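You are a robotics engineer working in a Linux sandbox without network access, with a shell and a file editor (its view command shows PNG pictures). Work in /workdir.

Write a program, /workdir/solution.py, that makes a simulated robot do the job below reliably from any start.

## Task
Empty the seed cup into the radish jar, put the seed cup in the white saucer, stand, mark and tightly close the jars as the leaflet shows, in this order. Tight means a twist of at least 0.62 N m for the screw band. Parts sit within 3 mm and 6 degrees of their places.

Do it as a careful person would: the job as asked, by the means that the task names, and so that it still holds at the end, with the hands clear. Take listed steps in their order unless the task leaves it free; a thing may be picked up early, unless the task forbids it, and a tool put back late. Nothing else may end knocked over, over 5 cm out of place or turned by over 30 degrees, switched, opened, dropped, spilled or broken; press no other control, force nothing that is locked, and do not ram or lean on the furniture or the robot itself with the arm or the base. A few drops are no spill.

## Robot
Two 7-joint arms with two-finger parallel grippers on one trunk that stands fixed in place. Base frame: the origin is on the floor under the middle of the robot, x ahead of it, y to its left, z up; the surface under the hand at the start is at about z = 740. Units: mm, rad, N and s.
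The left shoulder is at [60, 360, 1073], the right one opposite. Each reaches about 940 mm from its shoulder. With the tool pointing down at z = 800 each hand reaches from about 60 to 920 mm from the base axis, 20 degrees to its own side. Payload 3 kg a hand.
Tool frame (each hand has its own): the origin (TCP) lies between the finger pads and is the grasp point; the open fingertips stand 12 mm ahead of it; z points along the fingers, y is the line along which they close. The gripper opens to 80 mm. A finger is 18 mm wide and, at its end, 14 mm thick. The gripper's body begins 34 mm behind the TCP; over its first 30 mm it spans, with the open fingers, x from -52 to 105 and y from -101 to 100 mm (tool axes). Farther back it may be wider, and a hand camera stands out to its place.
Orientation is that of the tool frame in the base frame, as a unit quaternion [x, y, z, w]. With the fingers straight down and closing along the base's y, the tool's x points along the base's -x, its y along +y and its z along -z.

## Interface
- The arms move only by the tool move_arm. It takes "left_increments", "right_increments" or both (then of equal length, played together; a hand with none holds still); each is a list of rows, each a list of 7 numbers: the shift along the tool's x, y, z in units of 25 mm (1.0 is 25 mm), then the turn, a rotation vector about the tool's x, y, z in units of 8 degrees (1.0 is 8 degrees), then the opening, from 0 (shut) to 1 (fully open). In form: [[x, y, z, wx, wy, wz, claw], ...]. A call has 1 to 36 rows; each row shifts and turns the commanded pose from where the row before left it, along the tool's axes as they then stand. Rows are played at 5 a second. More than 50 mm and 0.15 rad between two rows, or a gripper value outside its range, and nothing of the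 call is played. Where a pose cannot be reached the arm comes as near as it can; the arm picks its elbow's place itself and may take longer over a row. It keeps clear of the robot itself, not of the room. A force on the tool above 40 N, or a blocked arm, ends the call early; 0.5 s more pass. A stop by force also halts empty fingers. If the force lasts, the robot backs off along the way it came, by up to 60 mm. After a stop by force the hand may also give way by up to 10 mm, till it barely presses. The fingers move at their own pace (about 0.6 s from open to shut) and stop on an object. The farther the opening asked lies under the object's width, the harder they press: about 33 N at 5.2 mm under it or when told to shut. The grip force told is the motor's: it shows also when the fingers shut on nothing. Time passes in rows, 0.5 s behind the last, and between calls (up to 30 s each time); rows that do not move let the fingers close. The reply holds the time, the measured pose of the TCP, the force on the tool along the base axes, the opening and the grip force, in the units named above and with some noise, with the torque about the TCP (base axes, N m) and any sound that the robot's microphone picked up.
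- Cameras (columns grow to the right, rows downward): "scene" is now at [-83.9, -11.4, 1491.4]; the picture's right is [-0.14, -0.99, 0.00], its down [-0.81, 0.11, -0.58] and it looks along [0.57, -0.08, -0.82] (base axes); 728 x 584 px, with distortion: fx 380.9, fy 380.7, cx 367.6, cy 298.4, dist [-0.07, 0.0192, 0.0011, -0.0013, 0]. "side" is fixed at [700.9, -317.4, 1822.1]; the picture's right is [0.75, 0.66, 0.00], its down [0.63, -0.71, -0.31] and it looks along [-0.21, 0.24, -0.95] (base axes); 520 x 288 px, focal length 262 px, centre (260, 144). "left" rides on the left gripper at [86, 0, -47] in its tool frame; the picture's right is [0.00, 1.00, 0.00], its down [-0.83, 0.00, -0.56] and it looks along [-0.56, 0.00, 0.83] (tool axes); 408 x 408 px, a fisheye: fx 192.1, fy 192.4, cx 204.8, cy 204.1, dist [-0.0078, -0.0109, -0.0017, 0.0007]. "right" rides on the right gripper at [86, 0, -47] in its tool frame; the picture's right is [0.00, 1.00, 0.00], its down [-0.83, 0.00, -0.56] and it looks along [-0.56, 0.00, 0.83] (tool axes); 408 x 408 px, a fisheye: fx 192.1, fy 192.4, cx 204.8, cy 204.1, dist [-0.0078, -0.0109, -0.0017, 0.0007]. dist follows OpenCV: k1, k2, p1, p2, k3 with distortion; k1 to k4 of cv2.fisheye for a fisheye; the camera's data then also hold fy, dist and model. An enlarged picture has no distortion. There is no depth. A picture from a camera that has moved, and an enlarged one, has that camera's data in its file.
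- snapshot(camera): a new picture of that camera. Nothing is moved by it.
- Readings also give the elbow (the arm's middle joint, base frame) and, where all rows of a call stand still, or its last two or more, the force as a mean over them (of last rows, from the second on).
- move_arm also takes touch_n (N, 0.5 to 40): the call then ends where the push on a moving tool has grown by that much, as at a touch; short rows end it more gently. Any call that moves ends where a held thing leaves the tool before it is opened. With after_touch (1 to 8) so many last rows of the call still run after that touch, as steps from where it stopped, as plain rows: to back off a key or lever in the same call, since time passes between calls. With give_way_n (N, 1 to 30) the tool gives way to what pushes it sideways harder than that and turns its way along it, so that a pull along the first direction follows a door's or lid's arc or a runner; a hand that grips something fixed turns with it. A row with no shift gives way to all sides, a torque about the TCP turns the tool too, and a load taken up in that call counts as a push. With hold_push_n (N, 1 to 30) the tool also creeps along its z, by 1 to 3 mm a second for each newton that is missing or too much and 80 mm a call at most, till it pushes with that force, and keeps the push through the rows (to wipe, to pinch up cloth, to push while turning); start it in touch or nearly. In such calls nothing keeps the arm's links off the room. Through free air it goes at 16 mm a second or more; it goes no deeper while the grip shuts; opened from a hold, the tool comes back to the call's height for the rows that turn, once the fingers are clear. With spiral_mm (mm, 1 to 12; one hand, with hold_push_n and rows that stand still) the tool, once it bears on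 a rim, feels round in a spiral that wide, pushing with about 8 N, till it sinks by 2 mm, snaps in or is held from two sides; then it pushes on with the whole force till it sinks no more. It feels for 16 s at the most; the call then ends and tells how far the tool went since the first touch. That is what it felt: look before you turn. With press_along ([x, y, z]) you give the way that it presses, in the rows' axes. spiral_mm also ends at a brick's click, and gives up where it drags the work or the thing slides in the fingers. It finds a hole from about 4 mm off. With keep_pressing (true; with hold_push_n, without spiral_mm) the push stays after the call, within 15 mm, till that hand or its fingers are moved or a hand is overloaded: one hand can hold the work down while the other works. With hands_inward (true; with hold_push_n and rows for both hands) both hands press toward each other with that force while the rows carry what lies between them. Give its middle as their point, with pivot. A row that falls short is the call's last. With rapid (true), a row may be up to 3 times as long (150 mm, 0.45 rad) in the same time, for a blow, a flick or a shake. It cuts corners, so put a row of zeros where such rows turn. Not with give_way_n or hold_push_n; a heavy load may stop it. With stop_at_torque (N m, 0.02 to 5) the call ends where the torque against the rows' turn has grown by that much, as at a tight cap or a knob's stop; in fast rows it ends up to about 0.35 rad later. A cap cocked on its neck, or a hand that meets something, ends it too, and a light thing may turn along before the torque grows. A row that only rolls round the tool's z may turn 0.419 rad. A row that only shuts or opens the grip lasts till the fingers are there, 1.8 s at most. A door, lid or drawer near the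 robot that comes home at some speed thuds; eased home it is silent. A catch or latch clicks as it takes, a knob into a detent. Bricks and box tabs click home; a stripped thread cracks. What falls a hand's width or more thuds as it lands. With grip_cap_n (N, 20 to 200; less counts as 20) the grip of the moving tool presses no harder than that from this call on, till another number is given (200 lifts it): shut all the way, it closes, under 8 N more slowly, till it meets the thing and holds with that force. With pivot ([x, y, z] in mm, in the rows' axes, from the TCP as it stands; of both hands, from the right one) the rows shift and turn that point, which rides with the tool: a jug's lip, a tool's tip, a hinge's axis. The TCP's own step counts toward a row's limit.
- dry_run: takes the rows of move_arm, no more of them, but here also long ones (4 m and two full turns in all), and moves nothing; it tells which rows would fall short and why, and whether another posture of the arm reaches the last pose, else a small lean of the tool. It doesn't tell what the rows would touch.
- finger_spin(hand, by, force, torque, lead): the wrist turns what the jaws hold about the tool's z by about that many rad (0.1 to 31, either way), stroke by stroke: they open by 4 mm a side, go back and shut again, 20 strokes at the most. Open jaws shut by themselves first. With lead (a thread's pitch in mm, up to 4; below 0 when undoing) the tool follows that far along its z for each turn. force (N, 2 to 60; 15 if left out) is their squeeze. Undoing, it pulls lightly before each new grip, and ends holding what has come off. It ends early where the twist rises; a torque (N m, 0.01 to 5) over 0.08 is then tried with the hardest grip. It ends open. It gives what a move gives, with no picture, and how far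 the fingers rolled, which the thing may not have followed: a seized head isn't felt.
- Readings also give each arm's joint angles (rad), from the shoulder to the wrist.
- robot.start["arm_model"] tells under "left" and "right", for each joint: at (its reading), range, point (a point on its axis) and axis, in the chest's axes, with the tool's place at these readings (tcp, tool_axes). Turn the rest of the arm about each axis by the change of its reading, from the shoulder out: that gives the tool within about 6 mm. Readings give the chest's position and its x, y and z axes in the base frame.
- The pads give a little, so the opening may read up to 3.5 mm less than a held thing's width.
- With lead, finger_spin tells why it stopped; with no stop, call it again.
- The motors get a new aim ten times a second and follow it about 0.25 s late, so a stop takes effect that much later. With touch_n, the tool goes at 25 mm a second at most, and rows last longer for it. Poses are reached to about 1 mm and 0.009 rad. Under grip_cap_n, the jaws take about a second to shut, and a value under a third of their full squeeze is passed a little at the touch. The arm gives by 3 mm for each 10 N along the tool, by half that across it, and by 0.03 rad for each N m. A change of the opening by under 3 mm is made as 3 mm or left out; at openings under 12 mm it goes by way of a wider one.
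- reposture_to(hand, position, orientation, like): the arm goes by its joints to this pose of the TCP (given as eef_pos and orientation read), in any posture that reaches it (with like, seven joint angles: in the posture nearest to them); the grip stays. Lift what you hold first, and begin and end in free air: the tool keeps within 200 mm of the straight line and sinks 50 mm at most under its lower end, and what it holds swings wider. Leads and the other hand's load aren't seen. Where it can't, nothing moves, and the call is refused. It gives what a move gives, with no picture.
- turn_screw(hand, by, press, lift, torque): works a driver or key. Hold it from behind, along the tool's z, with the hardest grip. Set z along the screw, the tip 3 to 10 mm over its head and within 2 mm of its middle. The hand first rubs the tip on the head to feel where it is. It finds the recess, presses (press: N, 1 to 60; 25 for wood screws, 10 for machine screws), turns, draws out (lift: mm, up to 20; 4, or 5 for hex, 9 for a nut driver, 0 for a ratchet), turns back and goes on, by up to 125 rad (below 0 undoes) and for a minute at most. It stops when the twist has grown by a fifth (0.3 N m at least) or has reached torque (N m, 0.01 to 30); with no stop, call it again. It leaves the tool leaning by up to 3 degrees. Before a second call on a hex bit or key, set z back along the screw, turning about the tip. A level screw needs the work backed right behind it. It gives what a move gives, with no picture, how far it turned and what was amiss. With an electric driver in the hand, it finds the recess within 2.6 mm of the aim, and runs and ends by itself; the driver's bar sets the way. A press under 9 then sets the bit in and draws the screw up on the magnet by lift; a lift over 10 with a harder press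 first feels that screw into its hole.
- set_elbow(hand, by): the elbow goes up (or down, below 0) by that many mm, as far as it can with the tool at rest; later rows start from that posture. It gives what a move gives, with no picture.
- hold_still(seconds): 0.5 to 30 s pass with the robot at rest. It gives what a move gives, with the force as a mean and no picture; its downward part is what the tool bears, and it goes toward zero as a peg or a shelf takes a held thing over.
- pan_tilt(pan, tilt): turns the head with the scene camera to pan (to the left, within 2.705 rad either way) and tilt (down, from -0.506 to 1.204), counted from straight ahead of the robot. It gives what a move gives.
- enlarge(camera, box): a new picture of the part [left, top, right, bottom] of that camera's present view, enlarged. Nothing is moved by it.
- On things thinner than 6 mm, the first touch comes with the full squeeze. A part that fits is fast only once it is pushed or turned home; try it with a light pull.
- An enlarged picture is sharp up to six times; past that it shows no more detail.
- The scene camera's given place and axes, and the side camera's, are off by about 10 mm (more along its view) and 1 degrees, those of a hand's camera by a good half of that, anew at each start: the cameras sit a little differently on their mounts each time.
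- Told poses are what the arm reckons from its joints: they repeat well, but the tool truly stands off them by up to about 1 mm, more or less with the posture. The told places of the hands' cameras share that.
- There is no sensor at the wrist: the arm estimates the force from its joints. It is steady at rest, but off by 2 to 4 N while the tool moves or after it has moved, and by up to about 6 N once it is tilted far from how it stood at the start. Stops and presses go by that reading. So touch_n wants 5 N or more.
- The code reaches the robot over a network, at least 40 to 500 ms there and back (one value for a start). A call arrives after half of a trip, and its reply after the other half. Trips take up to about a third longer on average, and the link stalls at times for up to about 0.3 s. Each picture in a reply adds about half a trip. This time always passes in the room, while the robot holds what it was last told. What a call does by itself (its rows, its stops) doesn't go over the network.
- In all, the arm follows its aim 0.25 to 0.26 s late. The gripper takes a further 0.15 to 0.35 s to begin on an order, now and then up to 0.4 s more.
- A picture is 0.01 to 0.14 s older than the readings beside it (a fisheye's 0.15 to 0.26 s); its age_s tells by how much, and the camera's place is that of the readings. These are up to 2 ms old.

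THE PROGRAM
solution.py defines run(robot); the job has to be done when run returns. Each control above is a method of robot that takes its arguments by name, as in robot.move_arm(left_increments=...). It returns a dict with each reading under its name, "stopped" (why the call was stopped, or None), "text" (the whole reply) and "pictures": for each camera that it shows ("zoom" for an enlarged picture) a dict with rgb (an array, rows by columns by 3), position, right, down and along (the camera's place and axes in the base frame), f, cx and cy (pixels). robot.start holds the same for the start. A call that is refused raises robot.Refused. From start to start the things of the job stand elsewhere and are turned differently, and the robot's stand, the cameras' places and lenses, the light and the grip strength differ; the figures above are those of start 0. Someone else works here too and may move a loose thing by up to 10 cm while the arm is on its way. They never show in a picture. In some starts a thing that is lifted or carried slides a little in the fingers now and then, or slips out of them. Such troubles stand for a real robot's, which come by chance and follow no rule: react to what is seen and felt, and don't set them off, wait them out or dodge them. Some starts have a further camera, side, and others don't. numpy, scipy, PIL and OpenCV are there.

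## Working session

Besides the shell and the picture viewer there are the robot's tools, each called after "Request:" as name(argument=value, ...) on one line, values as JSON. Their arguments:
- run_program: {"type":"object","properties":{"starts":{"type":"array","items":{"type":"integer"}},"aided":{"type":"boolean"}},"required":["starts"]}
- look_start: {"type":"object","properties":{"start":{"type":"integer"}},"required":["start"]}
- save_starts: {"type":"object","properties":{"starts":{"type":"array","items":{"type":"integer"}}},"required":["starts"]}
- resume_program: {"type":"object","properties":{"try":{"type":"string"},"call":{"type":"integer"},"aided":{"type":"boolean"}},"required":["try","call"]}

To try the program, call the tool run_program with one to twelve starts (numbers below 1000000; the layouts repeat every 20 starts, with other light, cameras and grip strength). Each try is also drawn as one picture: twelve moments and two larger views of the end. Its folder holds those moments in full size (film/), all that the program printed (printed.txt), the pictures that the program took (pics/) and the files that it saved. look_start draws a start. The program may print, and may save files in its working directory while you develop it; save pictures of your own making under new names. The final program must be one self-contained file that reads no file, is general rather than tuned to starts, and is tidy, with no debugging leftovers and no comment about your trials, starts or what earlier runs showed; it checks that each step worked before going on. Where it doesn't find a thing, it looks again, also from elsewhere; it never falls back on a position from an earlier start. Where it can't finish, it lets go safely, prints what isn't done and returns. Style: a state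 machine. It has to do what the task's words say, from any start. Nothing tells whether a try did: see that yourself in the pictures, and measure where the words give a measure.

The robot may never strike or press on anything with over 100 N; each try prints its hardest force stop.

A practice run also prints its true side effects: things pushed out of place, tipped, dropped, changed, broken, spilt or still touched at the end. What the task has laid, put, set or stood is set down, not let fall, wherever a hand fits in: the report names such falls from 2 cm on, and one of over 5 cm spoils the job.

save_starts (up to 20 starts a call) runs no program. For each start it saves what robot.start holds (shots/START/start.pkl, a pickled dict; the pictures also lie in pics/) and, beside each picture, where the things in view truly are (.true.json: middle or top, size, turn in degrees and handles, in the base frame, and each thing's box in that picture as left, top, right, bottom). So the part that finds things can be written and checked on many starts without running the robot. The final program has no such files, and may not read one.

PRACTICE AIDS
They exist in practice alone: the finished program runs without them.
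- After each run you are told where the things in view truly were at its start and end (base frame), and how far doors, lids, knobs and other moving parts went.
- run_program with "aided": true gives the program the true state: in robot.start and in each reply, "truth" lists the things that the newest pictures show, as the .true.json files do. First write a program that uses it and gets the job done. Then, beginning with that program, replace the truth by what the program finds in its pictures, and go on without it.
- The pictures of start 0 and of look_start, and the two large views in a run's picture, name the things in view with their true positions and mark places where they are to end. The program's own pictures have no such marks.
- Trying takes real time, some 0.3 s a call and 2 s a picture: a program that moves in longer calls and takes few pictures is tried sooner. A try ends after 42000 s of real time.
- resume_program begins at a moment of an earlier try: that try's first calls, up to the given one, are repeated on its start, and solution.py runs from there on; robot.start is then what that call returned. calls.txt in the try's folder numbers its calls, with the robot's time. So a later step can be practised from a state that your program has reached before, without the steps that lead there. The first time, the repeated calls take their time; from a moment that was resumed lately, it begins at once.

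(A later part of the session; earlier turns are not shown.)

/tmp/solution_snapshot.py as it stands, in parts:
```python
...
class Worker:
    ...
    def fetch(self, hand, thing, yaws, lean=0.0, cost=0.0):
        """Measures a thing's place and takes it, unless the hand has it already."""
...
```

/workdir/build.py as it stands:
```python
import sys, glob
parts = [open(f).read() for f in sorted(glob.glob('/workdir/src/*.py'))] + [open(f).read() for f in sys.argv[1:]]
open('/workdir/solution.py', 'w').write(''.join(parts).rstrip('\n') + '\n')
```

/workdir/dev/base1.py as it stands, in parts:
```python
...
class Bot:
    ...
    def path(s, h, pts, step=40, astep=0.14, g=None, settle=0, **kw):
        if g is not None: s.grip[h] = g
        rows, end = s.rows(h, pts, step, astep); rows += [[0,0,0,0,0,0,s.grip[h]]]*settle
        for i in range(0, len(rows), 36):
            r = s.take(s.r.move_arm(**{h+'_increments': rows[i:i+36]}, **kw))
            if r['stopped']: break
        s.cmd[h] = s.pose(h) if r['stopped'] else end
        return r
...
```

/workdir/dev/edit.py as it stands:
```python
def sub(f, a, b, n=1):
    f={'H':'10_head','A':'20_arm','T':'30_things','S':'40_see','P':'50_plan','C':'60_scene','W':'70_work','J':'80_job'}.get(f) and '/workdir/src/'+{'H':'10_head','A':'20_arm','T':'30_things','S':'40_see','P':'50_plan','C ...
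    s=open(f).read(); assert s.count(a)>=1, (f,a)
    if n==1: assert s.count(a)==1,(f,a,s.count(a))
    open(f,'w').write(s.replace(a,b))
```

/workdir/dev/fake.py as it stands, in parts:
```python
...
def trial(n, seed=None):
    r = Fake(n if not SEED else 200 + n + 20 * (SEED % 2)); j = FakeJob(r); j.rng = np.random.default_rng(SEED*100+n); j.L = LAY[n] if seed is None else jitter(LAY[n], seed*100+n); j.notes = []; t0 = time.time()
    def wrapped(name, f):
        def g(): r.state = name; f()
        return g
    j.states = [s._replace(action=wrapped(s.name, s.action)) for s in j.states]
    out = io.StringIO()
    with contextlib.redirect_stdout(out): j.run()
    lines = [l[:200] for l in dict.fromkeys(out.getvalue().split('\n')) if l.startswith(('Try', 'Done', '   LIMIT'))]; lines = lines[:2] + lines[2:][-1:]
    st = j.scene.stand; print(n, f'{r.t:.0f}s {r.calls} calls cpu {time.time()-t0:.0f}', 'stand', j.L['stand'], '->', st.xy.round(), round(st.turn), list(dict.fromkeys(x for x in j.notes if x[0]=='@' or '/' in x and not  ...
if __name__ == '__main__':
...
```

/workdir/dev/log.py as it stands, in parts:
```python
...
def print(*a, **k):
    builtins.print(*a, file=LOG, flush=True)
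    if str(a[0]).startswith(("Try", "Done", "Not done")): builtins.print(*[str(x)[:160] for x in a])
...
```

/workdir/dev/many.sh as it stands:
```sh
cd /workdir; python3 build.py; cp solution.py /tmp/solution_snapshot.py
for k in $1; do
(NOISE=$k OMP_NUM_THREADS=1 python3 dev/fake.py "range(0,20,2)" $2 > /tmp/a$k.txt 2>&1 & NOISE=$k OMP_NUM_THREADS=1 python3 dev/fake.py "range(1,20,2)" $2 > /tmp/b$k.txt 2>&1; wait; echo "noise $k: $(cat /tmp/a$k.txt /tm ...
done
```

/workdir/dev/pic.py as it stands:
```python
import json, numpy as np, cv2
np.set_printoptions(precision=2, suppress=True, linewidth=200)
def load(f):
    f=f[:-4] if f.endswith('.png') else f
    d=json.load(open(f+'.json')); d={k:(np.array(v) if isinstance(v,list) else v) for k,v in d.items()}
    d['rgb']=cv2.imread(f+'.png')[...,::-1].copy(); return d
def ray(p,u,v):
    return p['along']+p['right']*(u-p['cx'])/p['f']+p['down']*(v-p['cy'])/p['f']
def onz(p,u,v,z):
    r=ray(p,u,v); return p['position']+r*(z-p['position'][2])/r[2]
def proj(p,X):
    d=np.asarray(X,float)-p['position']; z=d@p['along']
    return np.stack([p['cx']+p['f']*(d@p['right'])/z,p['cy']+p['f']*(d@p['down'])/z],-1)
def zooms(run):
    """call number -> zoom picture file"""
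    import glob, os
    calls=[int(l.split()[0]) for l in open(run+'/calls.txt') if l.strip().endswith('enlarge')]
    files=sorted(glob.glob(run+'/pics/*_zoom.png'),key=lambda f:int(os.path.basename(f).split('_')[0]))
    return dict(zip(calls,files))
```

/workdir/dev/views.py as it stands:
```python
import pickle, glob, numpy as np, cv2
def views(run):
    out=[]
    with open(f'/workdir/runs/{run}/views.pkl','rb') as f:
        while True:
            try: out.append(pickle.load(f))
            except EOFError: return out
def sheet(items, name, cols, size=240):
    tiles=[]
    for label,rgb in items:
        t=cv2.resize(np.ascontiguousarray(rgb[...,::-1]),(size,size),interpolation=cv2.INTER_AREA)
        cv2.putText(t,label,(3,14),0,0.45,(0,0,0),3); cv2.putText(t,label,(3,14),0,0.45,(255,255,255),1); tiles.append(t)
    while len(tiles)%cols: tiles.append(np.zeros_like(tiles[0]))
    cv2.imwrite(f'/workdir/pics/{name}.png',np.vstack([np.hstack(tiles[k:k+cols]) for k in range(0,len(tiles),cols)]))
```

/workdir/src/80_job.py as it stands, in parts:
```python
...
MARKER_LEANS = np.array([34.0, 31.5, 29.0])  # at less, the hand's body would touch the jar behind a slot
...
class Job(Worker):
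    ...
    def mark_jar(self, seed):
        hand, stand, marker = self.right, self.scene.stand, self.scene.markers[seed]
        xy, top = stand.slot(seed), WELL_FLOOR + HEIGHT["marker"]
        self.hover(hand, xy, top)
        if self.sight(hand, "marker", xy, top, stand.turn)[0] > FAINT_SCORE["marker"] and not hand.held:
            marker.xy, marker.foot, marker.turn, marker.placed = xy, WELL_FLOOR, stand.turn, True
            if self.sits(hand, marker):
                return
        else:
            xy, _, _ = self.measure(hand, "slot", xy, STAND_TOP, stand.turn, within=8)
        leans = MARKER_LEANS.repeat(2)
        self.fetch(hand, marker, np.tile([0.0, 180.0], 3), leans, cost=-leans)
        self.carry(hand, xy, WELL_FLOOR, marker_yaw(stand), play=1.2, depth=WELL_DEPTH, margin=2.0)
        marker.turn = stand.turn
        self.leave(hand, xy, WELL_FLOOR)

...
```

View /workdir/runs/072_start345/film.png

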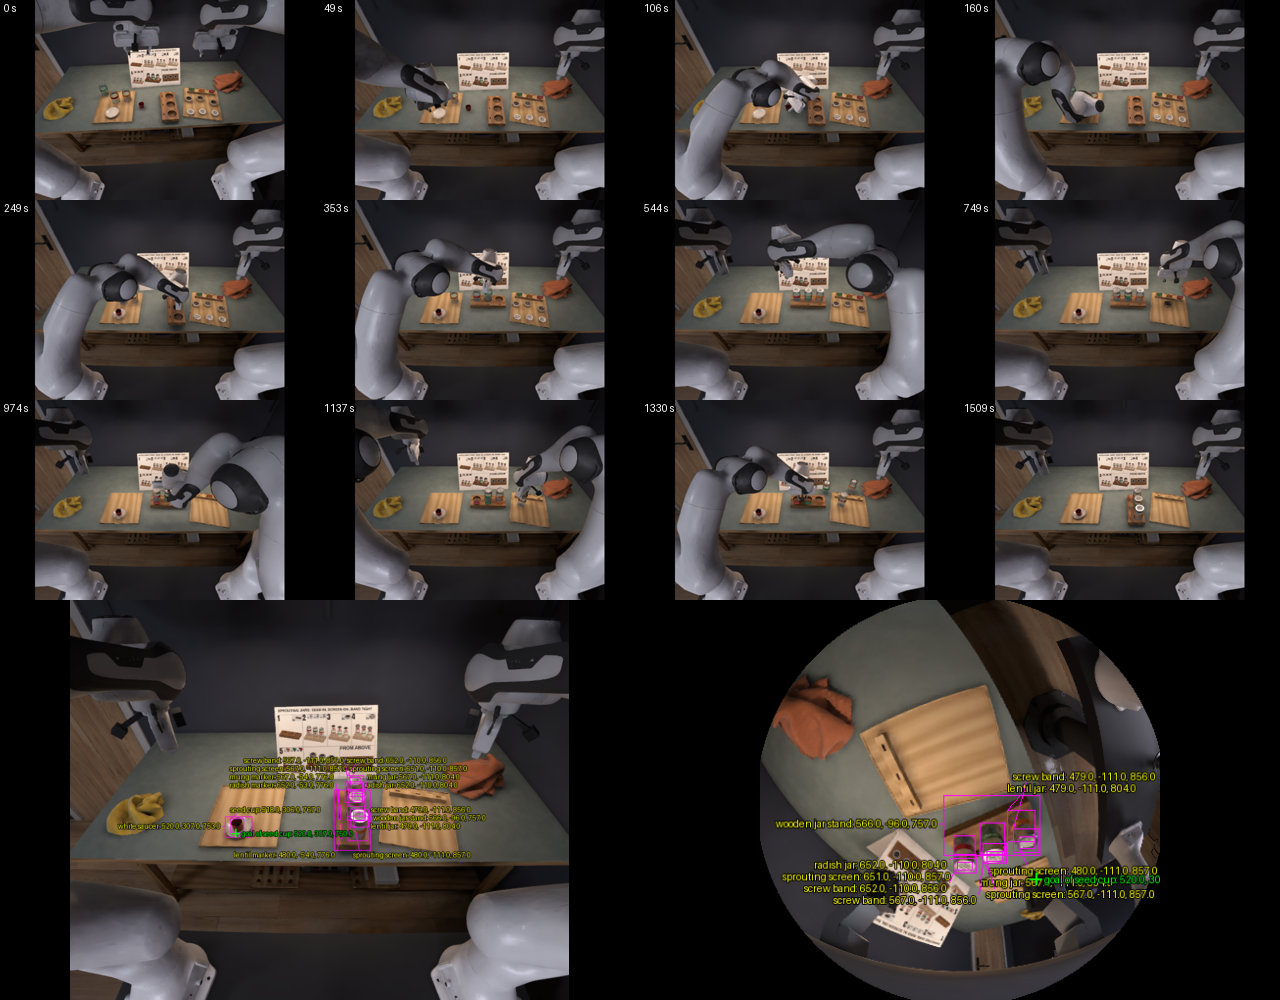

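```bash
cd /workdir && cat > /tmp/ed.py <<'EOF'
from edit import sub
sub('J', '''        leans = MARKER_LEANS.repeat(2)
        self.fetch(hand, marker, np.tile([0.0, 180.0], 3), leans, cost=-leans)
''', '''        try:
            self.fetch(hand, marker, 0.0, MARKER_LEANS, cost=-MARKER_LEANS)
        except NoWay:  # it reads the same from behind
            self.fetch(hand, marker, 180.0, MARKER_LEANS, cost=-MARKER_LEANS)
''')
sub('dev/fake.py', """if x[0]=='@' or '/' in x and not x.endswith('/34') and""", """if x[0]=='@' or 'marker' in x and abs(int(x.split(':')[1].split('/')[0])) > 90 or '/' in x and not x.endswith('/34') and""")
EOF
PYTHONPATH=/workdir/dev python3 /tmp/ed.py && bash dev/many.sh "6 7"
```

```text
noise 6: 20
15 953s 567 calls cpu 15 stand ([552.0, -12.0], 88.0) -> [553. -13.] 87 ['@[553.0, -13.0]87', 'radish marker:-4/29'] Done.
19 1140s 654 calls cpu 36 stand ([598.0, -81.0], -113.0) -> [599. -82.] -114 ['@[598.0, -81.0]-113', '@[641.0, -45.0]0', 'radish marker:-2/32', '@[641.0, -46.0]1', '@[599.0, -82.0]-114'] Done.
noise 7: 20
18 1141s 656 calls cpu 20 stand ([728.0, 39.0], -1.0) -> [696.  39.] 24 ['@cal right [(-60, 130), (-60, 100), (-30, 0), (30, 0), (90, 0), (150, 0), (150, 100)]', '@[727.0, 39.0]-1', '@[655.0, 30.0]0', 'mung marker:0/32', '@[655.0, 29.0]-0', '@[696.0, 39.0]24'] Done.
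5 1087s 634 calls cpu 30 stand ([556.0, -97.0], -90.0) -> [568. -98.] -90 ['@[557.0, -98.0]-90', '@[640.0, -46.0]-1', 'radish marker:-10/32', '@[639.0, -48.0]-1', '@[568.0, -98.0]-90'] Done.
7 1109s 635 calls cpu 14 stand ([601.0, -6.0], 141.0) -> [601.  -6.] 141 ['@[602.0, -6.0]141', '@[596.0, 1.0]90', 'radish marker:2/29', '@[596.0, 1.0]91', '@[601.0, -6.0]141'] Done.
13 1188s 685 calls cpu 27 stand ([776.0, 0.0], -117.0) -> [734.  -1.] -142 ['@cal right [(-60, 130), (-30, 100), (-30, 0), (30, 0), (90, 0), (150, 0), (150, 100)]', '@[777.0, -0.0]-117', '@[684.0, -0.0]-0', 'mung marker:1/32', '@[684.0, 0.0]-0', '@[734.0, -1.0]-142'] Done.
19 1147s 655 calls cpu 36 stand ([598.0, -81.0], -113.0) -> [599. -81.] -114 ['@[598.0, -82.0]-113', '@[640.0, -43.0]-0', 'radish marker:-2/32', '@[599.0, -81.0]-114'] Done.
```

```bash
cd /workdir && python3 build.py && awk 'length>125' solution.py; cp -r src bak/src_v13
```

```text
(no output)
```

Request:
run_program(starts=[355,367,359,365,353,358,351,352,354,356,357,360], aided=false)

```text
start 355: the program ran to its end; ended at 1476 s after 878 calls; force stops 0; side effects: none; picture: runs/073_start355/film.png
truly, at the start (base frame, mm): seed cup middle [462.0, 130.0, 757.0], turned -146.0 degrees; radish jar middle [676.0, 299.0, 798.0], turned 0.0 degrees; cup saucer top [518.0, 339.0, 750.0], turned -172.0 degrees; wooden jar stand middle [552.0, -12.0, 757.0], turned -2.0 degrees; radish marker middle [687.0, -412.0, 770.0], turned -93.0 degrees; sprouting screen middle [487.0, -254.0, 752.0], turned -65.0 degrees; mung jar middle [697.0, 394.0, 798.0], turned -113.0 degrees; mung marker middle [694.0, -252.0, 770.0], turned -93.0 degrees; sprouting screen middle [491.0, -323.0, 752.0], turned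 -93.0 degrees; lentil jar middle [629.0, 215.0, 798.0], turned -16.0 degrees; lentil marker middle [690.0, -332.0, 770.0], turned -93.0 degrees; sprouting screen middle [471.0, -427.0, 752.0], turned -2.0 degrees; screw band middle [590.0, -239.0, 756.0], turned 87.0 degrees; screw band middle [602.0, -344.0, 756.0], turned -178.0 degrees; screw band middle [581.0, -415.0, 756.0], turned 87.0 degrees; band board middle [591.0, -328.0, 754.0], turned -93.0 degrees
truly, at the end (base frame, mm): seed cup middle [518.0, 341.0, 767.0], turned 16.0 degrees; radish jar middle [467.0, 6.0, 804.0], turned 74.0 degrees; cup saucer top [518.0, 339.0, 750.0], turned -172.0 degrees; wooden jar stand middle [552.0, -12.0, 757.0], turned -2.0 degrees; radish marker middle [465.0, -50.0, 776.0], turned -3.0 degrees; sprouting screen middle [552.0, 3.0, 857.0], turned 8.0 degrees; mung jar middle [552.0, 3.0, 804.0], turned -21.0 degrees; mung marker middle [551.0, -53.0, 776.0], turned -3.0 degrees; sprouting screen middle [467.0, 6.0, 857.0], turned -19.0 degrees; lentil jar middle [640.0, -1.0, 804.0], turned 161.0 degrees; lentil marker middle [636.0, -56.0, 776.0], turned -2.0 degrees; sprouting screen middle [640.0, -1.0, 857.0], turned 127.0 degrees; screw band middle [467.0, 6.0, 856.0], turned -162.0 degrees; screw band middle [640.0, -1.0, 856.0], turned 100.0 degrees; screw band middle [552.0, 3.0, 856.0], turned 178.0 degrees; white saucer middle [518.0, 339.0, 753.0], turned -172.0 degrees
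Trying to put a screen on the lentil jar: the right hand was stopped in row 5 (right hand): the held thing left the tool; the commanded pose is now the measured one
Trying to mark the lentil jar: the right hand was stopped in row 4 (right hand): the held thing left the tool; the commanded pose is now the measured one
The radish jar's band took 0.92 N m.
Trying to tighten the mung jar: the right hand was stopped in row 1 (right hand): the held thing left the tool; the commanded pose is now the measured one
The mung jar's band took 1.13 N m.
The lentil jar's band took 0.83 N m.
Done.

start 367: the program ran to its end; ended at 1736 s after 1067 calls; force stops 0; side effects: none; picture: runs/073_start367/film.png
truly, at the start (base frame, mm): seed cup middle [585.0, 193.0, 763.0], turned 42.0 degrees; radish jar middle [634.0, 290.0, 798.0], turned 161.0 degrees; cup saucer top [525.0, 350.0, 750.0], turned -90.0 degrees; wooden jar stand middle [601.0, -6.0, 757.0], turned 50.0 degrees; radish marker middle [691.0, -420.0, 770.0], turned -88.0 degrees; sprouting screen middle [467.0, -274.0, 752.0], turned -153.0 degrees; mung jar middle [665.0, 383.0, 798.0], turned -90.0 degrees; mung marker middle [685.0, -261.0, 770.0], turned -88.0 degrees; sprouting screen middle [488.0, -348.0, 752.0], turned -88.0 degrees; lentil jar middle [684.0, 200.0, 798.0], turned 100.0 degrees; lentil marker middle [688.0, -340.0, 770.0], turned -88.0 degrees; sprouting screen middle [476.0, -422.0, 752.0], turned 148.0 degrees; screw band middle [625.0, -264.0, 756.0], turned -147.0 degrees; screw band middle [583.0, -345.0, 756.0], turned 92.0 degrees; screw band middle [603.0, -434.0, 756.0], turned -174.0 degrees; band board middle [588.0, -344.0, 754.0], turned -88.0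 degrees
truly, at the end (base frame, mm): seed cup middle [525.0, 350.0, 767.0], turned 87.0 degrees; radish jar middle [533.0, -64.0, 804.0], turned -133.0 degrees; cup saucer top [525.0, 350.0, 750.0], turned -90.0 degrees; wooden jar stand middle [599.0, -6.0, 757.0], turned 50.0 degrees; radish marker middle [575.0, -99.0, 776.0], turned 49.0 degrees; sprouting screen middle [533.0, -64.0, 857.0], turned -85.0 degrees; mung jar middle [587.0, 3.0, 804.0], turned 25.0 degrees; mung marker middle [630.0, -33.0, 776.0], turned 50.0 degrees; sprouting screen middle [642.0, 69.0, 857.0], turned 6.0 degrees; lentil jar middle [643.0, 70.0, 804.0], turned 119.0 degrees; lentil marker middle [686.0, 32.0, 776.0], turned 49.0 degrees; sprouting screen middle [586.0, 4.0, 857.0], turned -144.0 degrees; screw band middle [587.0, 3.0, 856.0], turned -5.0 degrees; screw band middle [533.0, -64.0, 856.0], turned -122.0 degrees; screw band middle [643.0, 70.0, 856.0], turned -57.0 degrees; white saucer middle [525.0, 350.0, 753.0], turned -90.0 degrees
Trying to empty the seed cup into the radish jar: no jar is seen where it was
Trying to put a band on the radish jar: the band stops 11 mm over its seat
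Trying to put a band on the mung jar: no band is seen where it was
Trying to put a band on the mung jar: no band is seen where it was
The radish jar's band took 1.03 N m.
The mung jar's band took 1.02 N m.
The lentil jar's band took 0.93 N m.
Done.

start 359: the program ran to its end; ended at 2035 s after 1189 calls; force stops 0; side effects: none; picture: runs/073_start359/film.png
truly, at the start (base frame, mm): seed cup middle [531.0, 210.0, 763.0], turned -120.0 degrees; radish jar middle [639.0, 234.0, 798.0], turned 3.0 degrees; cup saucer top [525.0, 300.0, 750.0], turned -90.0 degrees; wooden jar stand middle [598.0, -81.0, 757.0], turned 157.0 degrees; radish marker middle [682.0, -446.0, 770.0], turned -92.0 degrees; sprouting screen middle [482.0, -254.0, 752.0], turned -159.0 degrees; mung jar middle [694.0, 326.0, 798.0], turned -86.0 degrees; mung marker middle [689.0, -286.0, 770.0], turned -92.0 degrees; sprouting screen middle [485.0, -358.0, 752.0], turned -92.0 degrees; lentil jar middle [506.0, 76.0, 792.0], turned 75.0 degrees; lentil marker middle [685.0, -366.0, 770.0], turned -92.0 degrees; sprouting screen middle [482.0, -446.0, 752.0], turned -92.0 degrees; screw band middle [615.0, -299.0, 756.0], turned 60.0 degrees; screw band middle [570.0, -379.0, 756.0], turned -93.0 degrees; screw band middle [577.0, -450.0, 756.0], turned 88.0 degrees; band board middle [585.0, -362.0, 754.0], turned -92.0 degrees
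truly, at the end (base frame, mm): seed cup middle [525.0, 301.0, 767.0], turned -31.0 degrees; radish jar middle [672.0, -126.0, 804.0], turned 46.0 degrees; cup saucer top [525.0, 300.0, 750.0], turned -90.0 degrees; wooden jar stand middle [598.0, -80.0, 757.0], turned 158.0 degrees; radish marker middle [694.0, -74.0, 776.0], turned 158.0 degrees; sprouting screen middle [673.0, -126.0, 857.0], turned -104.0 degrees; mung jar middle [592.0, -93.0, 804.0], turned -107.0 degrees; mung marker middle [614.0, -41.0, 776.0], turned 158.0 degrees; sprouting screen middle [591.0, -93.0, 857.0], turned -81.0 degrees; lentil jar middle [512.0, -62.0, 804.0], turned 166.0 degrees; lentil marker middle [534.0, -9.0, 776.0], turned 158.0 degrees; sprouting screen middle [511.0, -62.0, 857.0], turned 16.0 degrees; screw band middle [592.0, -93.0, 856.0], turned 170.0 degrees; screw band middle [672.0, -126.0, 856.0], turned -55.0 degrees; screw band middle [512.0, -62.0, 856.0], turned -167.0 degrees; white saucer middle [525.0, 300.0, 753.0], turned -90.0 degrees
Trying to put a screen on the lentil jar: the screen stops 5 mm over its seat
Trying to put a band on the radish jar: the right hand was stopped in row 4 (right hand): the held thing left the tool; the commanded pose is now the measured one
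The radish jar's band took 0.95 N m.
Trying to tighten the mung jar: the right hand was stopped in row 5 (right hand): the held thing left the tool; the commanded pose is now the measured one
The mung jar's band took 1.04 N m.
The lentil jar's band took 0.90 N m.
Done.

start 365: the program ran to its end; ended at 1591 s after 944 calls; force stops 0; side effects: none; picture: runs/073_start365/film.png
truly, at the start (base frame, mm): seed cup middle [574.0, 101.0, 757.0], turned 46.0 degrees; radish jar middle [632.0, 296.0, 798.0], turned -164.0 degrees; cup saucer top [520.0, 307.0, 750.0], turned -90.0 degrees; wooden jar stand middle [556.0, -97.0, 757.0], turned -180.0 degrees; radish marker middle [669.0, -452.0, 770.0], turned -102.0 degrees; sprouting screen middle [494.0, -247.0, 752.0], turned -161.0 degrees; mung jar middle [717.0, 396.0, 798.0], turned 120.0 degrees; mung marker middle [702.0, -295.0, 770.0], turned -102.0 degrees; sprouting screen middle [490.0, -332.0, 752.0], turned -102.0 degrees; lentil jar middle [647.0, 211.0, 798.0], turned -11.0 degrees; lentil marker middle [686.0, -373.0, 770.0], turned -102.0 degrees; sprouting screen middle [472.0, -418.0, 752.0], turned -102.0 degrees; screw band middle [615.0, -258.0, 756.0], turned 95.0 degrees; screw band middle [616.0, -347.0, 756.0], turned -171.0 degrees; screw band middle [565.0, -438.0, 756.0], turned 78.0 degrees; white saucer middle [520.0, 307.0, 753.0], turned -90.0 degrees
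truly, at the end (base frame, mm): seed cup middle [520.0, 307.0, 767.0], turned -15.0 degrees; radish jar middle [655.0, -108.0, 804.0], turned -104.0 degrees; cup saucer top [520.0, 307.0, 750.0], turned -90.0 degrees; wooden jar stand middle [567.0, -95.0, 757.0], turned -179.0 degrees; radish marker middle [653.0, -52.0, 776.0], turned -179.0 degrees; sprouting screen middle [655.0, -108.0, 857.0], turned -85.0 degrees; mung jar middle [569.0, -109.0, 804.0], turned 141.0 degrees; mung marker middle [567.0, -53.0, 776.0], turned -179.0 degrees; sprouting screen middle [569.0, -109.0, 857.0], turned -35.0 degrees; lentil jar middle [482.0, -111.0, 804.0], turned 55.0 degrees; lentil marker middle [481.0, -55.0, 776.0], turned -179.0 degrees; sprouting screen middle [482.0, -110.0, 857.0], turned -20.0 degrees; screw band middle [655.0, -108.0, 856.0], turned -146.0 degrees; screw band middle [482.0, -111.0, 856.0], turned 12.0 degrees; screw band middle [569.0, -109.0, 856.0], turned 148.0 degrees; white saucer middle [520.0, 307.0, 753.0], turned -90.0 degrees
Trying to put a screen on the mung jar: the right hand was stopped in row 8 (right hand): the held thing left the tool; the commanded pose is now the measured one
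The radish jar's band took 0.93 N m.
The mung jar's band took 0.95 N m.
The lentil jar's band took 0.94 N m.
Done.

start 353: the program ran to its end; ended at 1752 s after 1022 calls; force stops 0; side effects: none; picture: runs/073_start353/film.png
truly, at the start (base frame, mm): seed cup middle [674.0, 258.0, 763.0], turned -2.0 degrees; radish jar middle [718.0, 181.0, 792.0], turned -42.0 degrees; cup saucer top [681.0, 377.0, 750.0], turned -104.0 degrees; wooden jar stand middle [776.0, 0.0, 757.0], turned 153.0 degrees; radish marker middle [853.0, -363.0, 770.0], turned -87.0 degrees; sprouting screen middle [615.0, -184.0, 752.0], turned -7.0 degrees; mung jar middle [801.0, 367.0, 798.0], turned -38.0 degrees; mung marker middle [846.0, -203.0, 770.0], turned -87.0 degrees; sprouting screen middle [623.0, -276.0, 752.0], turned -28.0 degrees; lentil jar middle [815.0, 257.0, 798.0], turned -90.0 degrees; lentil marker middle [850.0, -283.0, 770.0], turned -87.0 degrees; sprouting screen middle [632.0, -388.0, 752.0], turned -120.0 degrees; screw band middle [789.0, -191.0, 756.0], turned -128.0 degrees; screw band middle [798.0, -297.0, 756.0], turned -176.0 degrees; screw band middle [749.0, -376.0, 756.0], turned 93.0 degrees
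truly, at the end (base frame, mm): seed cup middle [681.0, 378.0, 767.0], turned 43.0 degrees; radish jar middle [776.0, -74.0, 804.0], turned -147.0 degrees; cup saucer top [681.0, 377.0, 750.0], turned -104.0 degrees; wooden jar stand middle [734.0, 2.0, 757.0], turned 128.0 degrees; radish marker middle [820.0, -41.0, 776.0], turned 128.0 degrees; sprouting screen middle [724.0, -6.0, 857.0], turned 69.0 degrees; mung jar middle [723.0, -6.0, 804.0], turned 9.0 degrees; mung marker middle [767.0, 27.0, 776.0], turned 128.0 degrees; sprouting screen middle [670.0, 61.0, 857.0], turned 73.0 degrees; lentil jar middle [670.0, 62.0, 804.0], turned -18.0 degrees; lentil marker middle [716.0, 96.0, 776.0], turned 128.0 degrees; sprouting screen middle [777.0, -74.0, 857.0], turned 119.0 degrees; screw band middle [723.0, -6.0, 856.0], turned -146.0 degrees; screw band middle [670.0, 62.0, 856.0], turned 36.0 degrees; screw band middle [776.0, -74.0, 856.0], turned 4.0 degrees; white saucer middle [681.0, 377.0, 753.0], turned -104.0 degrees
Trying to put a screen on the mung jar: no screen is seen where it was
The radish jar's band took 0.79 N m.
The mung jar's band took 0.93 N m.
The lentil jar's band took 0.80 N m.
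Done.

start 358: the program ran to its end; ended at 1467 s after 888 calls; force stops 0; side effects: none; picture: runs/073_start358/film.png
truly, at the start (base frame, mm): seed cup middle [621.0, 259.0, 763.0], turned -11.0 degrees; radish jar middle [603.0, 130.0, 792.0], turned 96.0 degrees; cup saucer top [687.0, 367.0, 750.0], turned 49.0 degrees; wooden jar stand middle [728.0, 39.0, 757.0], turned -91.0 degrees; radish marker middle [845.0, -345.0, 770.0], turned -90.0 degrees; sprouting screen middle [645.0, -177.0, 752.0], turned -90.0 degrees; mung jar middle [834.0, 378.0, 798.0], turned -55.0 degrees; mung marker middle [845.0, -185.0, 770.0], turned -90.0 degrees; sprouting screen middle [645.0, -265.0, 752.0], turned -90.0 degrees; lentil jar middle [815.0, 257.0, 798.0], turned -90.0 degrees; lentil marker middle [845.0, -265.0, 770.0], turned -90.0 degrees; sprouting screen middle [634.0, -349.0, 752.0], turned -180.0 degrees; screw band middle [764.0, -168.0, 756.0], turned 21.0 degrees; screw band middle [736.0, -246.0, 756.0], turned 89.0 degrees; screw band middle [766.0, -347.0, 756.0], turned -71.0 degrees
truly, at the end (base frame, mm): seed cup middle [687.0, 366.0, 767.0], turned 123.0 degrees; radish jar middle [678.0, 117.0, 804.0], turned 116.0 degrees; cup saucer top [687.0, 367.0, 750.0], turned 49.0 degrees; wooden jar stand middle [686.0, 31.0, 757.0], turned -75.0 degrees; radish marker middle [624.0, 102.0, 776.0], turned -76.0 degrees; sprouting screen middle [722.0, -48.0, 857.0], turned 145.0 degrees; mung jar middle [699.0, 34.0, 804.0], turned -78.0 degrees; mung marker middle [645.0, 19.0, 776.0], turned -75.0 degrees; sprouting screen middle [678.0, 116.0, 857.0], turned 50.0 degrees; lentil jar middle [722.0, -49.0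, 804.0], turned 131.0 degrees; lentil marker middle [667.0, -64.0, 776.0], turned -76.0 degrees; sprouting screen middle [699.0, 34.0, 857.0], turned -176.0 degrees; screw band middle [699.0, 34.0, 856.0], turned 35.0 degrees; screw band middle [678.0, 117.0, 856.0], turned -176.0 degrees; screw band middle [722.0, -49.0, 856.0], turned 154.0 degrees; white saucer middle [687.0, 367.0, 753.0], turned 49.0 degrees
The radish jar's band took 0.87 N m.
The mung jar's band took 0.94 N m.
The lentil jar's band took 0.96 N m.
Done.

start 351: the program ran to its end; ended at 1269 s after 852 calls; force stops 0; side effects: none; picture: runs/073_start351/film.png
truly, at the start (base frame, mm): seed cup middle [549.0, 269.0, 763.0], turned 14.0 degrees; radish jar middle [666.0, 298.0, 798.0], turned -88.0 degrees; cup saucer top [530.0, 388.0, 751.0], turned 94.0 degrees; wooden jar stand middle [643.0, -5.0, 757.0], turned -106.0 degrees; radish marker middle [690.0, -385.0, 770.0], turned -90.0 degrees; sprouting screen middle [490.0, -217.0, 752.0], turned -90.0 degrees; mung jar middle [634.0, 392.0, 798.0], turned 149.0 degrees; mung marker middle [690.0, -225.0, 770.0], turned -90.0 degrees; sprouting screen middle [490.0, -305.0, 752.0], turned -90.0 degrees; lentil jar middle [628.0, 220.0, 798.0], turned 171.0 degrees; lentil marker middle [690.0, -305.0, 770.0], turned -90.0 degrees; sprouting screen middle [490.0, -393.0, 752.0], turned -90.0 degrees; screw band middle [626.0, -221.0, 756.0], turned 96.0 degrees; screw band middle [585.0, -305.0, 756.0], turned 90.0 degrees; screw band middle [585.0, -393.0, 756.0], turned 90.0 degrees; band board middle [590.0, -305.0, 754.0], turned -90.0 degrees
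truly, at the end (base frame, mm): seed cup middle [531.0, 388.0, 768.0], turned 60.0 degrees; radish jar middle [663.0, 94.0, 804.0], turned 28.0 degrees; cup saucer top [530.0, 388.0, 751.0], turned 94.0 degrees; wooden jar stand middle [644.0, 7.0, 757.0], turned -93.0 degrees; radish marker middle [607.0, 96.0, 776.0], turned -93.0 degrees; sprouting screen middle [653.0, -78.0, 857.0], turned 2.0 degrees; mung jar middle [659.0, 7.0, 804.0], turned -60.0 degrees; mung marker middle [602.0, 10.0, 776.0], turned -94.0 degrees; sprouting screen middle [663.0, 94.0, 857.0], turned -6.0 degrees; lentil jar middle [653.0, -78.0, 804.0], turned -96.0 degrees; lentil marker middle [598.0, -76.0, 776.0], turned -93.0 degrees; sprouting screen middle [658.0, 6.0, 857.0], turned 61.0 degrees; screw band middle [653.0, -78.0, 856.0], turned -108.0 degrees; screw band middle [663.0, 94.0, 856.0], turned -168.0 degrees; screw band middle [659.0, 7.0, 856.0], turned -108.0 degrees; white saucer middle [530.0, 388.0, 754.0], turned 94.0 degrees
The radish jar's band took 0.85 N m.
The mung jar's band took 0.90 N m.
The lentil jar's band took 1.02 N m.
Done.

start 352: the program ran to its end; ended at 1466 s after 873 calls; force stops 0; side effects: none; picture: runs/073_start352/film.png
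truly, at the start (base frame, mm): seed cup middle [523.0, 266.0, 763.0], turned -142.0 degrees; radish jar middle [697.0, 255.0, 798.0], turned -13.0 degrees; cup saucer top [518.0, 399.0, 750.0], turned 171.0 degrees; wooden jar stand middle [614.0, 45.0, 757.0], turned -85.0 degrees; radish marker middle [698.0, -329.0, 770.0], turned -87.0 degrees; sprouting screen middle [467.0, -187.0, 752.0], turned 55.0 degrees; mung jar middle [634.0, 454.0, 799.0], turned 175.0 degrees; mung marker middle [689.0, -169.0, 770.0], turned -87.0 degrees; sprouting screen middle [494.0, -260.0, 752.0], turned -87.0 degrees; lentil jar middle [465.0, 109.0, 792.0], turned 61.0 degrees; lentil marker middle [694.0, -249.0, 770.0], turned -87.0 degrees; sprouting screen middle [498.0, -328.0, 752.0], turned 112.0 degrees; screw band middle [589.0, -153.0, 756.0], turned -131.0 degrees; screw band middle [635.0, -244.0, 756.0], turned -10.0 degrees; screw band middle [594.0, -343.0, 756.0], turned 93.0 degrees; jar board middle [611.0, 350.0, 745.0], turned -87.0 degrees
truly, at the end (base frame, mm): seed cup middle [518.0, 399.0, 767.0], turned 146.0 degrees; radish jar middle [621.0, 141.0, 804.0], turned -50.0 degrees; cup saucer top [518.0, 399.0, 750.0], turned 171.0 degrees; wooden jar stand middle [613.0, 55.0, 757.0], turned -85.0 degrees; radish marker middle [565.0, 136.0, 776.0], turned -85.0 degrees; sprouting screen middle [634.0, -31.0, 857.0], turned 90.0 degrees; mung jar middle [628.0, 56.0, 804.0], turned -105.0 degrees; mung marker middle [571.0, 51.0, 776.0], turned -86.0 degrees; sprouting screen middle [621.0, 141.0, 857.0], turned -124.0 degrees; lentil jar middle [634.0, -31.0, 804.0], turned 83.0 degrees; lentil marker middle [578.0, -35.0, 776.0], turned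 -86.0 degrees; sprouting screen middle [628.0, 56.0, 857.0], turned -147.0 degrees; screw band middle [621.0, 141.0, 856.0], turned -125.0 degrees; screw band middle [628.0, 56.0, 856.0], turned -131.0 degrees; screw band middle [634.0, -31.0, 856.0], turned 162.0 degrees; white saucer middle [518.0, 399.0, 753.0], turned 171.0 degrees
Trying to mark the mung jar: the right hand was stopped in row 4 (right hand): the held thing left the tool; the commanded pose is now the measured one
The radish jar's band took 0.83 N m.
The mung jar's band took 0.99 N m.
The lentil jar's band took 0.91 N m.
Done.

start 354: the program ran to its end; ended at 1375 s after 853 calls; force stops 0; side effects: none; picture: runs/073_start354/film.png
truly, at the start (base frame, mm): seed cup middle [607.0, 175.0, 757.0], turned 173.0 degrees; radish jar middle [736.0, 349.0, 798.0], turned 83.0 degrees; cup saucer top [617.0, 401.0, 750.0], turned 99.0 degrees; wooden jar stand middle [613.0, 59.0, 757.0], turned -8.0 degrees; radish marker middle [741.0, -345.0, 770.0], turned -93.0 degrees; sprouting screen middle [537.0, -181.0, 752.0], turned 115.0 degrees; mung jar middle [715.0, 433.0, 798.0], turned -90.0 degrees; mung marker middle [748.0, -186.0, 770.0], turned -93.0 degrees; sprouting screen middle [545.0, -257.0, 752.0], turned -93.0 degrees; lentil jar middle [540.0, 263.0, 798.0], turned 60.0 degrees; lentil marker middle [745.0, -266.0, 770.0], turned -93.0 degrees; sprouting screen middle [541.0, -344.0, 752.0], turned -93.0 degrees; screw band middle [637.0, -182.0, 756.0], turned 177.0 degrees; screw band middle [638.0, -274.0, 756.0], turned 62.0 degrees; screw band middle [679.0, -363.0, 756.0], turned -162.0 degrees
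truly, at the end (base frame, mm): seed cup middle [615.0, 401.0, 767.0], turned -97.0 degrees; radish jar middle [530.0, 86.0, 804.0], turned 147.0 degrees; cup saucer top [617.0, 401.0, 750.0], turned 99.0 degrees; wooden jar stand middle [613.0, 59.0, 757.0], turned -8.0 degrees; radish marker middle [521.0, 30.0, 776.0], turned -8.0 degrees; sprouting screen middle [616.0, 74.0, 857.0], turned -122.0 degrees; mung jar middle [616.0, 73.0, 804.0], turned 31.0 degrees; mung marker middle [607.0, 17.0, 776.0], turned -8.0 degrees; sprouting screen middle [530.0, 86.0, 857.0], turned -12.0 degrees; lentil jar middle [701.0, 61.0, 804.0], turned -69.0 degrees; lentil marker middle [692.0, 6.0, 776.0], turned -8.0 degrees; sprouting screen middle [702.0, 60.0, 857.0], turned 123.0 degrees; screw band middle [530.0, 86.0, 856.0], turned -95.0 degrees; screw band middle [616.0, 73.0, 856.0], turned -86.0 degrees; screw band middle [701.0, 61.0, 856.0], turned -40.0 degrees; white saucer middle [617.0, 401.0, 753.0], turned 99.0 degrees
Trying to put the seed cup in the saucer: the cup is not in the middle of the saucer
Trying to tighten the radish jar: the right hand was stopped in row 3 (right hand): the held thing left the tool; the commanded pose is now the measured one
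The radish jar's band took 0.90 N m.
The mung jar's band took 0.96 N m.
The lentil jar's band took 0.92 N m.
Done.

start 356: the program ran to its end; ended at 1978 s after 980 calls; force stops 0; side effects: none; picture: runs/073_start356/film.png
truly, at the start (base frame, mm): seed cup middle [533.0, 291.0, 763.0], turned -22.0 degrees; radish jar middle [717.0, 345.0, 798.0], turned -90.0 degrees; cup saucer top [617.0, 423.0, 750.0], turned 8.0 degrees; wooden jar stand middle [705.0, 45.0, 757.0], turned 86.0 degrees; radish marker middle [738.0, -359.0, 770.0], turned -92.0 degrees; sprouting screen middle [544.0, -184.0, 752.0], turned -92.0 degrees; mung jar middle [745.0, 448.0, 799.0], turned 161.0 degrees; mung marker middle [743.0, -199.0, 770.0], turned -92.0 degrees; sprouting screen middle [539.0, -249.0, 752.0], turned 96.0 degrees; lentil jar middle [756.0, 261.0, 798.0], turned 73.0 degrees; lentil marker middle [741.0, -279.0, 770.0], turned -92.0 degrees; sprouting screen middle [547.0, -370.0, 752.0], turned -74.0 degrees; screw band middle [639.0, -187.0, 756.0], turned 88.0 degrees; screw band middle [636.0, -275.0, 756.0], turned 88.0 degrees; screw band middle [659.0, -367.0, 756.0], turned 155.0 degrees; band board middle [641.0, -275.0, 754.0], turned -92.0 degrees
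truly, at the end (base frame, mm): seed cup middle [617.0, 424.0, 767.0], turned -82.0 degrees; radish jar middle [715.0, -49.0, 804.0], turned -26.0 degrees; cup saucer top [617.0, 423.0, 750.0], turned 8.0 degrees; wooden jar stand middle [695.0, 36.0, 757.0], turned 111.0 degrees; radish marker middle [765.0, -30.0, 776.0], turned 111.0 degrees; sprouting screen middle [652.0, 111.0, 857.0], turned 28.0 degrees; mung jar middle [682.0, 32.0, 804.0], turned -116.0 degrees; mung marker middle [735.0, 51.0, 776.0], turned 111.0 degrees; sprouting screen middle [715.0, -49.0, 857.0], turned 159.0 degrees; lentil jar middle [652.0, 111.0, 804.0], turned 165.0 degrees; lentil marker middle [704.0, 131.0, 776.0], turned 111.0 degrees; sprouting screen middle [682.0, 33.0, 857.0], turned 100.0 degrees; screw band middle [682.0, 32.0, 856.0], turned -132.0 degrees; screw band middle [715.0, -49.0, 856.0], turned 142.0 degrees; screw band middle [652.0, 111.0, 856.0], turned -109.0 degrees; white saucer middle [617.0, 423.0, 753.0], turned 8.0 degrees
Trying to put the seed cup in the saucer: the cup is not in the middle of the saucer
The radish jar's band took 0.88 N m.
The mung jar's band took 0.87 N m.
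The lentil jar's band took 1.03 N m.
Done.

start 357: the program ran to its end; ended at 1577 s after 853 calls; force stops 0; side effects: none; picture: runs/073_start357/film.png
truly, at the start (base frame, mm): seed cup middle [505.0, 43.0, 757.0], turned -5.0 degrees; radish jar middle [558.0, 152.0, 792.0], turned 162.0 degrees; cup saucer top [621.0, 414.0, 750.0], turned -177.0 degrees; wooden jar stand middle [712.0, 35.0, 757.0], turned -94.0 degrees; radish marker middle [760.0, -377.0, 770.0], turned -85.0 degrees; sprouting screen middle [537.0, -216.0, 752.0], turned 35.0 degrees; mung jar middle [715.0, 433.0, 798.0], turned -90.0 degrees; mung marker middle [745.0, -217.0, 770.0], turned -85.0 degrees; sprouting screen middle [526.0, -311.0, 752.0], turned 50.0 degrees; lentil jar middle [732.0, 296.0, 798.0], turned 128.0 degrees; lentil marker middle [752.0, -297.0, 770.0], turned -85.0 degrees; sprouting screen middle [562.0, -404.0, 752.0], turned -85.0 degrees; screw band middle [639.0, -219.0, 756.0], turned 95.0 degrees; screw band middle [648.0, -307.0, 756.0], turned 95.0 degrees; screw band middle [656.0, -395.0, 756.0], turned 95.0 degrees
truly, at the end (base frame, mm): seed cup middle [622.0, 413.0, 767.0], turned -66.0 degrees; radish jar middle [682.0, 99.0, 804.0], turned -47.0 degrees; cup saucer top [621.0, 414.0, 750.0], turned -177.0 degrees; wooden jar stand middle [682.0, 14.0, 757.0], turned -81.0 degrees; radish marker middle [626.0, 91.0, 776.0], turned -80.0 degrees; sprouting screen middle [708.0, -67.0, 857.0], turned -174.0 degrees; mung jar middle [697.0, 16.0, 804.0], turned 82.0 degrees; mung marker middle [640.0, 7.0, 776.0], turned -80.0 degrees; sprouting screen middle [682.0, 99.0, 857.0], turned 152.0 degrees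; lentil jar middle [708.0, -68.0, 804.0], turned -66.0 degrees; lentil marker middle [654.0, -78.0, 776.0], turned -80.0 degrees; sprouting screen middle [697.0, 17.0, 857.0], turned 83.0 degrees; screw band middle [682.0, 99.0, 856.0], turned -123.0 degrees; screw band middle [697.0, 16.0, 856.0], turned -40.0 degrees; screw band middle [708.0, -68.0, 856.0], turned -82.0 degrees; white saucer middle [621.0, 414.0, 753.0], turned -177.0 degrees
Trying to put a screen on the lentil jar: the right hand was stopped in row 7 (right hand): the held thing left the tool; the commanded pose is now the measured one
The radish jar's band took 0.90 N m.
The mung jar's band took 0.77 N m.
The lentil jar's band took 0.97 N m.
Done.

start 360: the program ran to its end; ended at 1457 s after 991 calls; force stops 0; side effects: none; picture: runs/073_start360/film.png
truly, at the start (base frame, mm): seed cup middle [577.0, 204.0, 763.0], turned -165.0 degrees; radish jar middle [665.0, 206.0, 798.0], turned -93.0 degrees; cup saucer top [623.0, 370.0, 750.0], turned 101.0 degrees; wooden jar stand middle [697.0, -4.0, 757.0], turned -82.0 degrees; radish marker middle [745.0, -395.0, 770.0], turned -90.0 degrees; sprouting screen middle [545.0, -227.0, 752.0], turned -90.0 degrees; mung jar middle [775.0, 305.0, 798.0], turned -93.0 degrees; mung marker middle [745.0, -235.0, 770.0], turned -90.0 degrees; sprouting screen middle [532.0, -308.0, 752.0], turned -18.0 degrees; lentil jar middle [560.0, 80.0, 792.0], turned 84.0 degrees; lentil marker middle [745.0, -315.0, 770.0], turned -90.0 degrees; sprouting screen middle [514.0, -426.0, 752.0], turned -171.0 degrees; screw band middle [640.0, -227.0, 756.0], turned 90.0 degrees; screw band middle [694.0, -339.0, 756.0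], turned 178.0 degrees; screw band middle [617.0, -395.0, 756.0], turned 173.0 degrees; jar board middle [661.0, 295.0, 745.0], turned -88.0 degrees
truly, at the end (base frame, mm): seed cup middle [623.0, 370.0, 767.0], turned -75.0 degrees; radish jar middle [677.0, 93.0, 804.0], turned 62.0 degrees; cup saucer top [623.0, 370.0, 750.0], turned 101.0 degrees; wooden jar stand middle [677.0, 6.0, 757.0], turned -82.0 degrees; radish marker middle [623.0, 84.0, 776.0], turned -80.0 degrees; sprouting screen middle [693.0, 7.0, 857.0], turned 48.0 degrees; mung jar middle [692.0, 7.0, 804.0], turned 23.0 degrees; mung marker middle [636.0, 0.0, 776.0], turned -81.0 degrees; sprouting screen middle [678.0, 93.0, 857.0], turned 76.0 degrees; lentil jar middle [704.0, -79.0, 804.0], turned -148.0 degrees; lentil marker middle [649.0, -86.0, 776.0], turned -81.0 degrees; sprouting screen middle [704.0, -79.0, 857.0], turned -58.0 degrees; screw band middle [677.0, 93.0, 856.0], turned -101.0 degrees; screw band middle [704.0, -79.0, 856.0], turned -145.0 degrees; screw band middle [692.0, 7.0, 856.0], turned -48.0 degrees; white saucer middle [623.0, 370.0, 753.0], turned 101.0 degrees
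Trying to put the seed cup in the saucer: the cup is not in the middle of the saucer
The radish jar's band took 0.90 N m.
The mung jar's band took 1.04 N m.
The lentil jar's band took 0.80 N m.
Done.
```

```bash
cd /workdir && cmp solution.py runs/073_start360/solution.py && echo "solution.py is the file that ran"; cat > /tmp/chk.py <<'EOF'
import numpy as np
# start: stand at start, stand at end, jars (r,m,l), markers (x,y,turn), cup, saucer
R={355:((552,-12,-2),(552,-12,-2),[(467,6),(552,3),(640,-1)],[(465,-50,-3),(551,-53,-3),(636,-56,-2)],(518,341),(518,339)),
367:((601,-6,50),(599,-6,50),[(533,-64),(587,3),(643,70)],[(575,-99,49),(630,-33,50),(686,32,49)],(525,350),(525,350)),
359:((598,-81,157),(598,-80,158),[(672,-126),(592,-93),(512,-62)],[(694,-74,158),(614,-41,158),(534,-9,158)],(525,301),(525,300)),
365:((556,-97,-180),(567,-95,-179),[(655,-108),(569,-109),(482,-111)],[(653,-52,-179),(567,-53,-179),(481,-55,-179)],(520,307),(520,307)),
353:((776,0,153),(734,2,128),[(776,-74),(723,-6),(670,62)],[(820,-41,128),(767,27,128),(716,96,128)],(681,378),(681,377)),
358:((728,39,-91),(686,31,-75),[(678,117),(699,34),(722,-49)],[(624,102,-76),(645,19,-75),(667,-64,-76)],(687,366),(687,367)),
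351:((643,-5,-106),(644,7,-93),[(663,94),(659,7),(653,-78)],[(607,96,-93),(602,10,-94),(598,-76,-93)],(531,388),(530,388)),
352:((614,45,-85),(613,55,-85),[(621,141),(628,56),(634,-31)],[(565,136,-85),(571,51,-86),(578,-35,-86)],(518,399),(518,399)),
354:((613,59,-8),(613,59,-8),[(530,86),(616,73),(701,61)],[(521,30,-8),(607,17,-8),(692,6,-8)],(615,401),(617,401)),
356:((705,45,86),(695,36,111),[(715,-49),(682,32),(652,111)],[(765,-30,111),(735,51,111),(704,131,111)],(617,424),(617,423)),
357:((712,35,-94),(682,14,-81),[(682,99),(697,16),(708,-68)],[(626,91,-80),(640,7,-80),(654,-78,-80)],(622,413),(621,414)),
360:((697,-4,-82),(677,6,-82),[(677,93),(692,7),(704,-79)],[(623,84,-80),(636,0,-81),(649,-86,-81)],(623,370),(623,370))}
w=lambda a:(a+180)%360-180
for s,(a,b,J,M,c,sa) in R.items():
    t=np.radians(b[2]+90); ex,ey=np.array([np.cos(t),np.sin(t)]),np.array([-np.sin(t),np.cos(t)]); o=np.array(b[:2])
    dj=max(np.linalg.norm(o+14*ex+86*(1-k)*ey-J[k]) for k in range(3)); dm=max(np.linalg.norm(o-42*ex+86*(1-k)*ey-M[k][:2]) for k in range(3))
    print(s,f"jars {dj:.1f} mm, markers {dm:.1f} mm {max(abs(w(m[2]-b[2])) for m in M)} deg, cup {np.hypot(*np.subtract(c,sa)):.1f} mm, stand moved {np.hypot(*np.subtract(a[:2],b[:2])):.0f} mm {abs(w(a[2]-b[2]))} deg")
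EOF
python3 /tmp/chk.py; python3 - <<'EOF'
import sys, glob; sys.path.insert(0,'dev')
from pic import *
from views import sheet
import cv2
items=[]
for r in sorted(glob.glob('runs/073_*')):
    im=cv2.imread(sorted(glob.glob(r+'/film/*.png'))[-1])[...,::-1]; h,w=im.shape[:2]
    items.append((r[-3:],im[int(.27*h):int(.72*h),int(.3*w):int(.7*w)]))
sheet(items,'end',4,360)
EOF
grep -c "left the tool" runs/073_*/printed.txt; grep -n -i "#.*\(trial\|run \|start [0-9]\|debug\|todo\)" solution.py; grep -n "open(\|truth\|pickle" solution.py
```

```text
solution.py is the file that ran
355 jars 1.6 mm, markers 1.1 mm 1 deg, cup 2.0 mm, stand moved 0 mm 0 deg
367 jars 1.3 mm, markers 1.2 mm 1 deg, cup 0.0 mm, stand moved 2 mm 0 deg
359 jars 1.6 mm, markers 0.9 mm 0 deg, cup 1.0 mm, stand moved 1 mm 1 deg
365 jars 1.8 mm, markers 0.9 mm 0 deg, cup 0.0 mm, stand moved 11 mm 1 deg
353 jars 0.9 mm, markers 1.9 mm 0 deg, cup 1.0 mm, stand moved 42 mm 25 deg
358 jars 1.0 mm, markers 1.5 mm 1 deg, cup 1.0 mm, stand moved 43 mm 16 deg
351 jars 1.9 mm, markers 1.0 mm 1 deg, cup 1.0 mm, stand moved 12 mm 13 deg
352 jars 1.8 mm, markers 1.7 mm 1 deg, cup 0.0 mm, stand moved 10 mm 0 deg
354 jars 1.2 mm, markers 1.2 mm 0 deg, cup 2.0 mm, stand moved 0 mm 0 deg
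356 jars 2.3 mm, markers 0.8 mm 0 deg, cup 1.0 mm, stand moved 13 mm 25 deg
357 jars 2.2 mm, markers 1.7 mm 1 deg, cup 1.4 mm, stand moved 37 mm 13 deg
360 jars 2.1 mm, markers 1.9 mm 2 deg, cup 0.0 mm, stand moved 22 mm 0 deg
runs/073_start351/printed.txt:0
runs/073_start352/printed.txt:1
runs/073_start353/printed.txt:0
runs/073_start354/printed.txt:1
runs/073_start355/printed.txt:3
runs/073_start356/printed.txt:0
runs/073_start357/printed.txt:1
runs/073_start358/printed.txt:0
runs/073_start359/printed.txt:2
runs/073_start360/printed.txt:0
runs/073_start365/printed.txt:1
runs/073_start367/printed.txt:0
```

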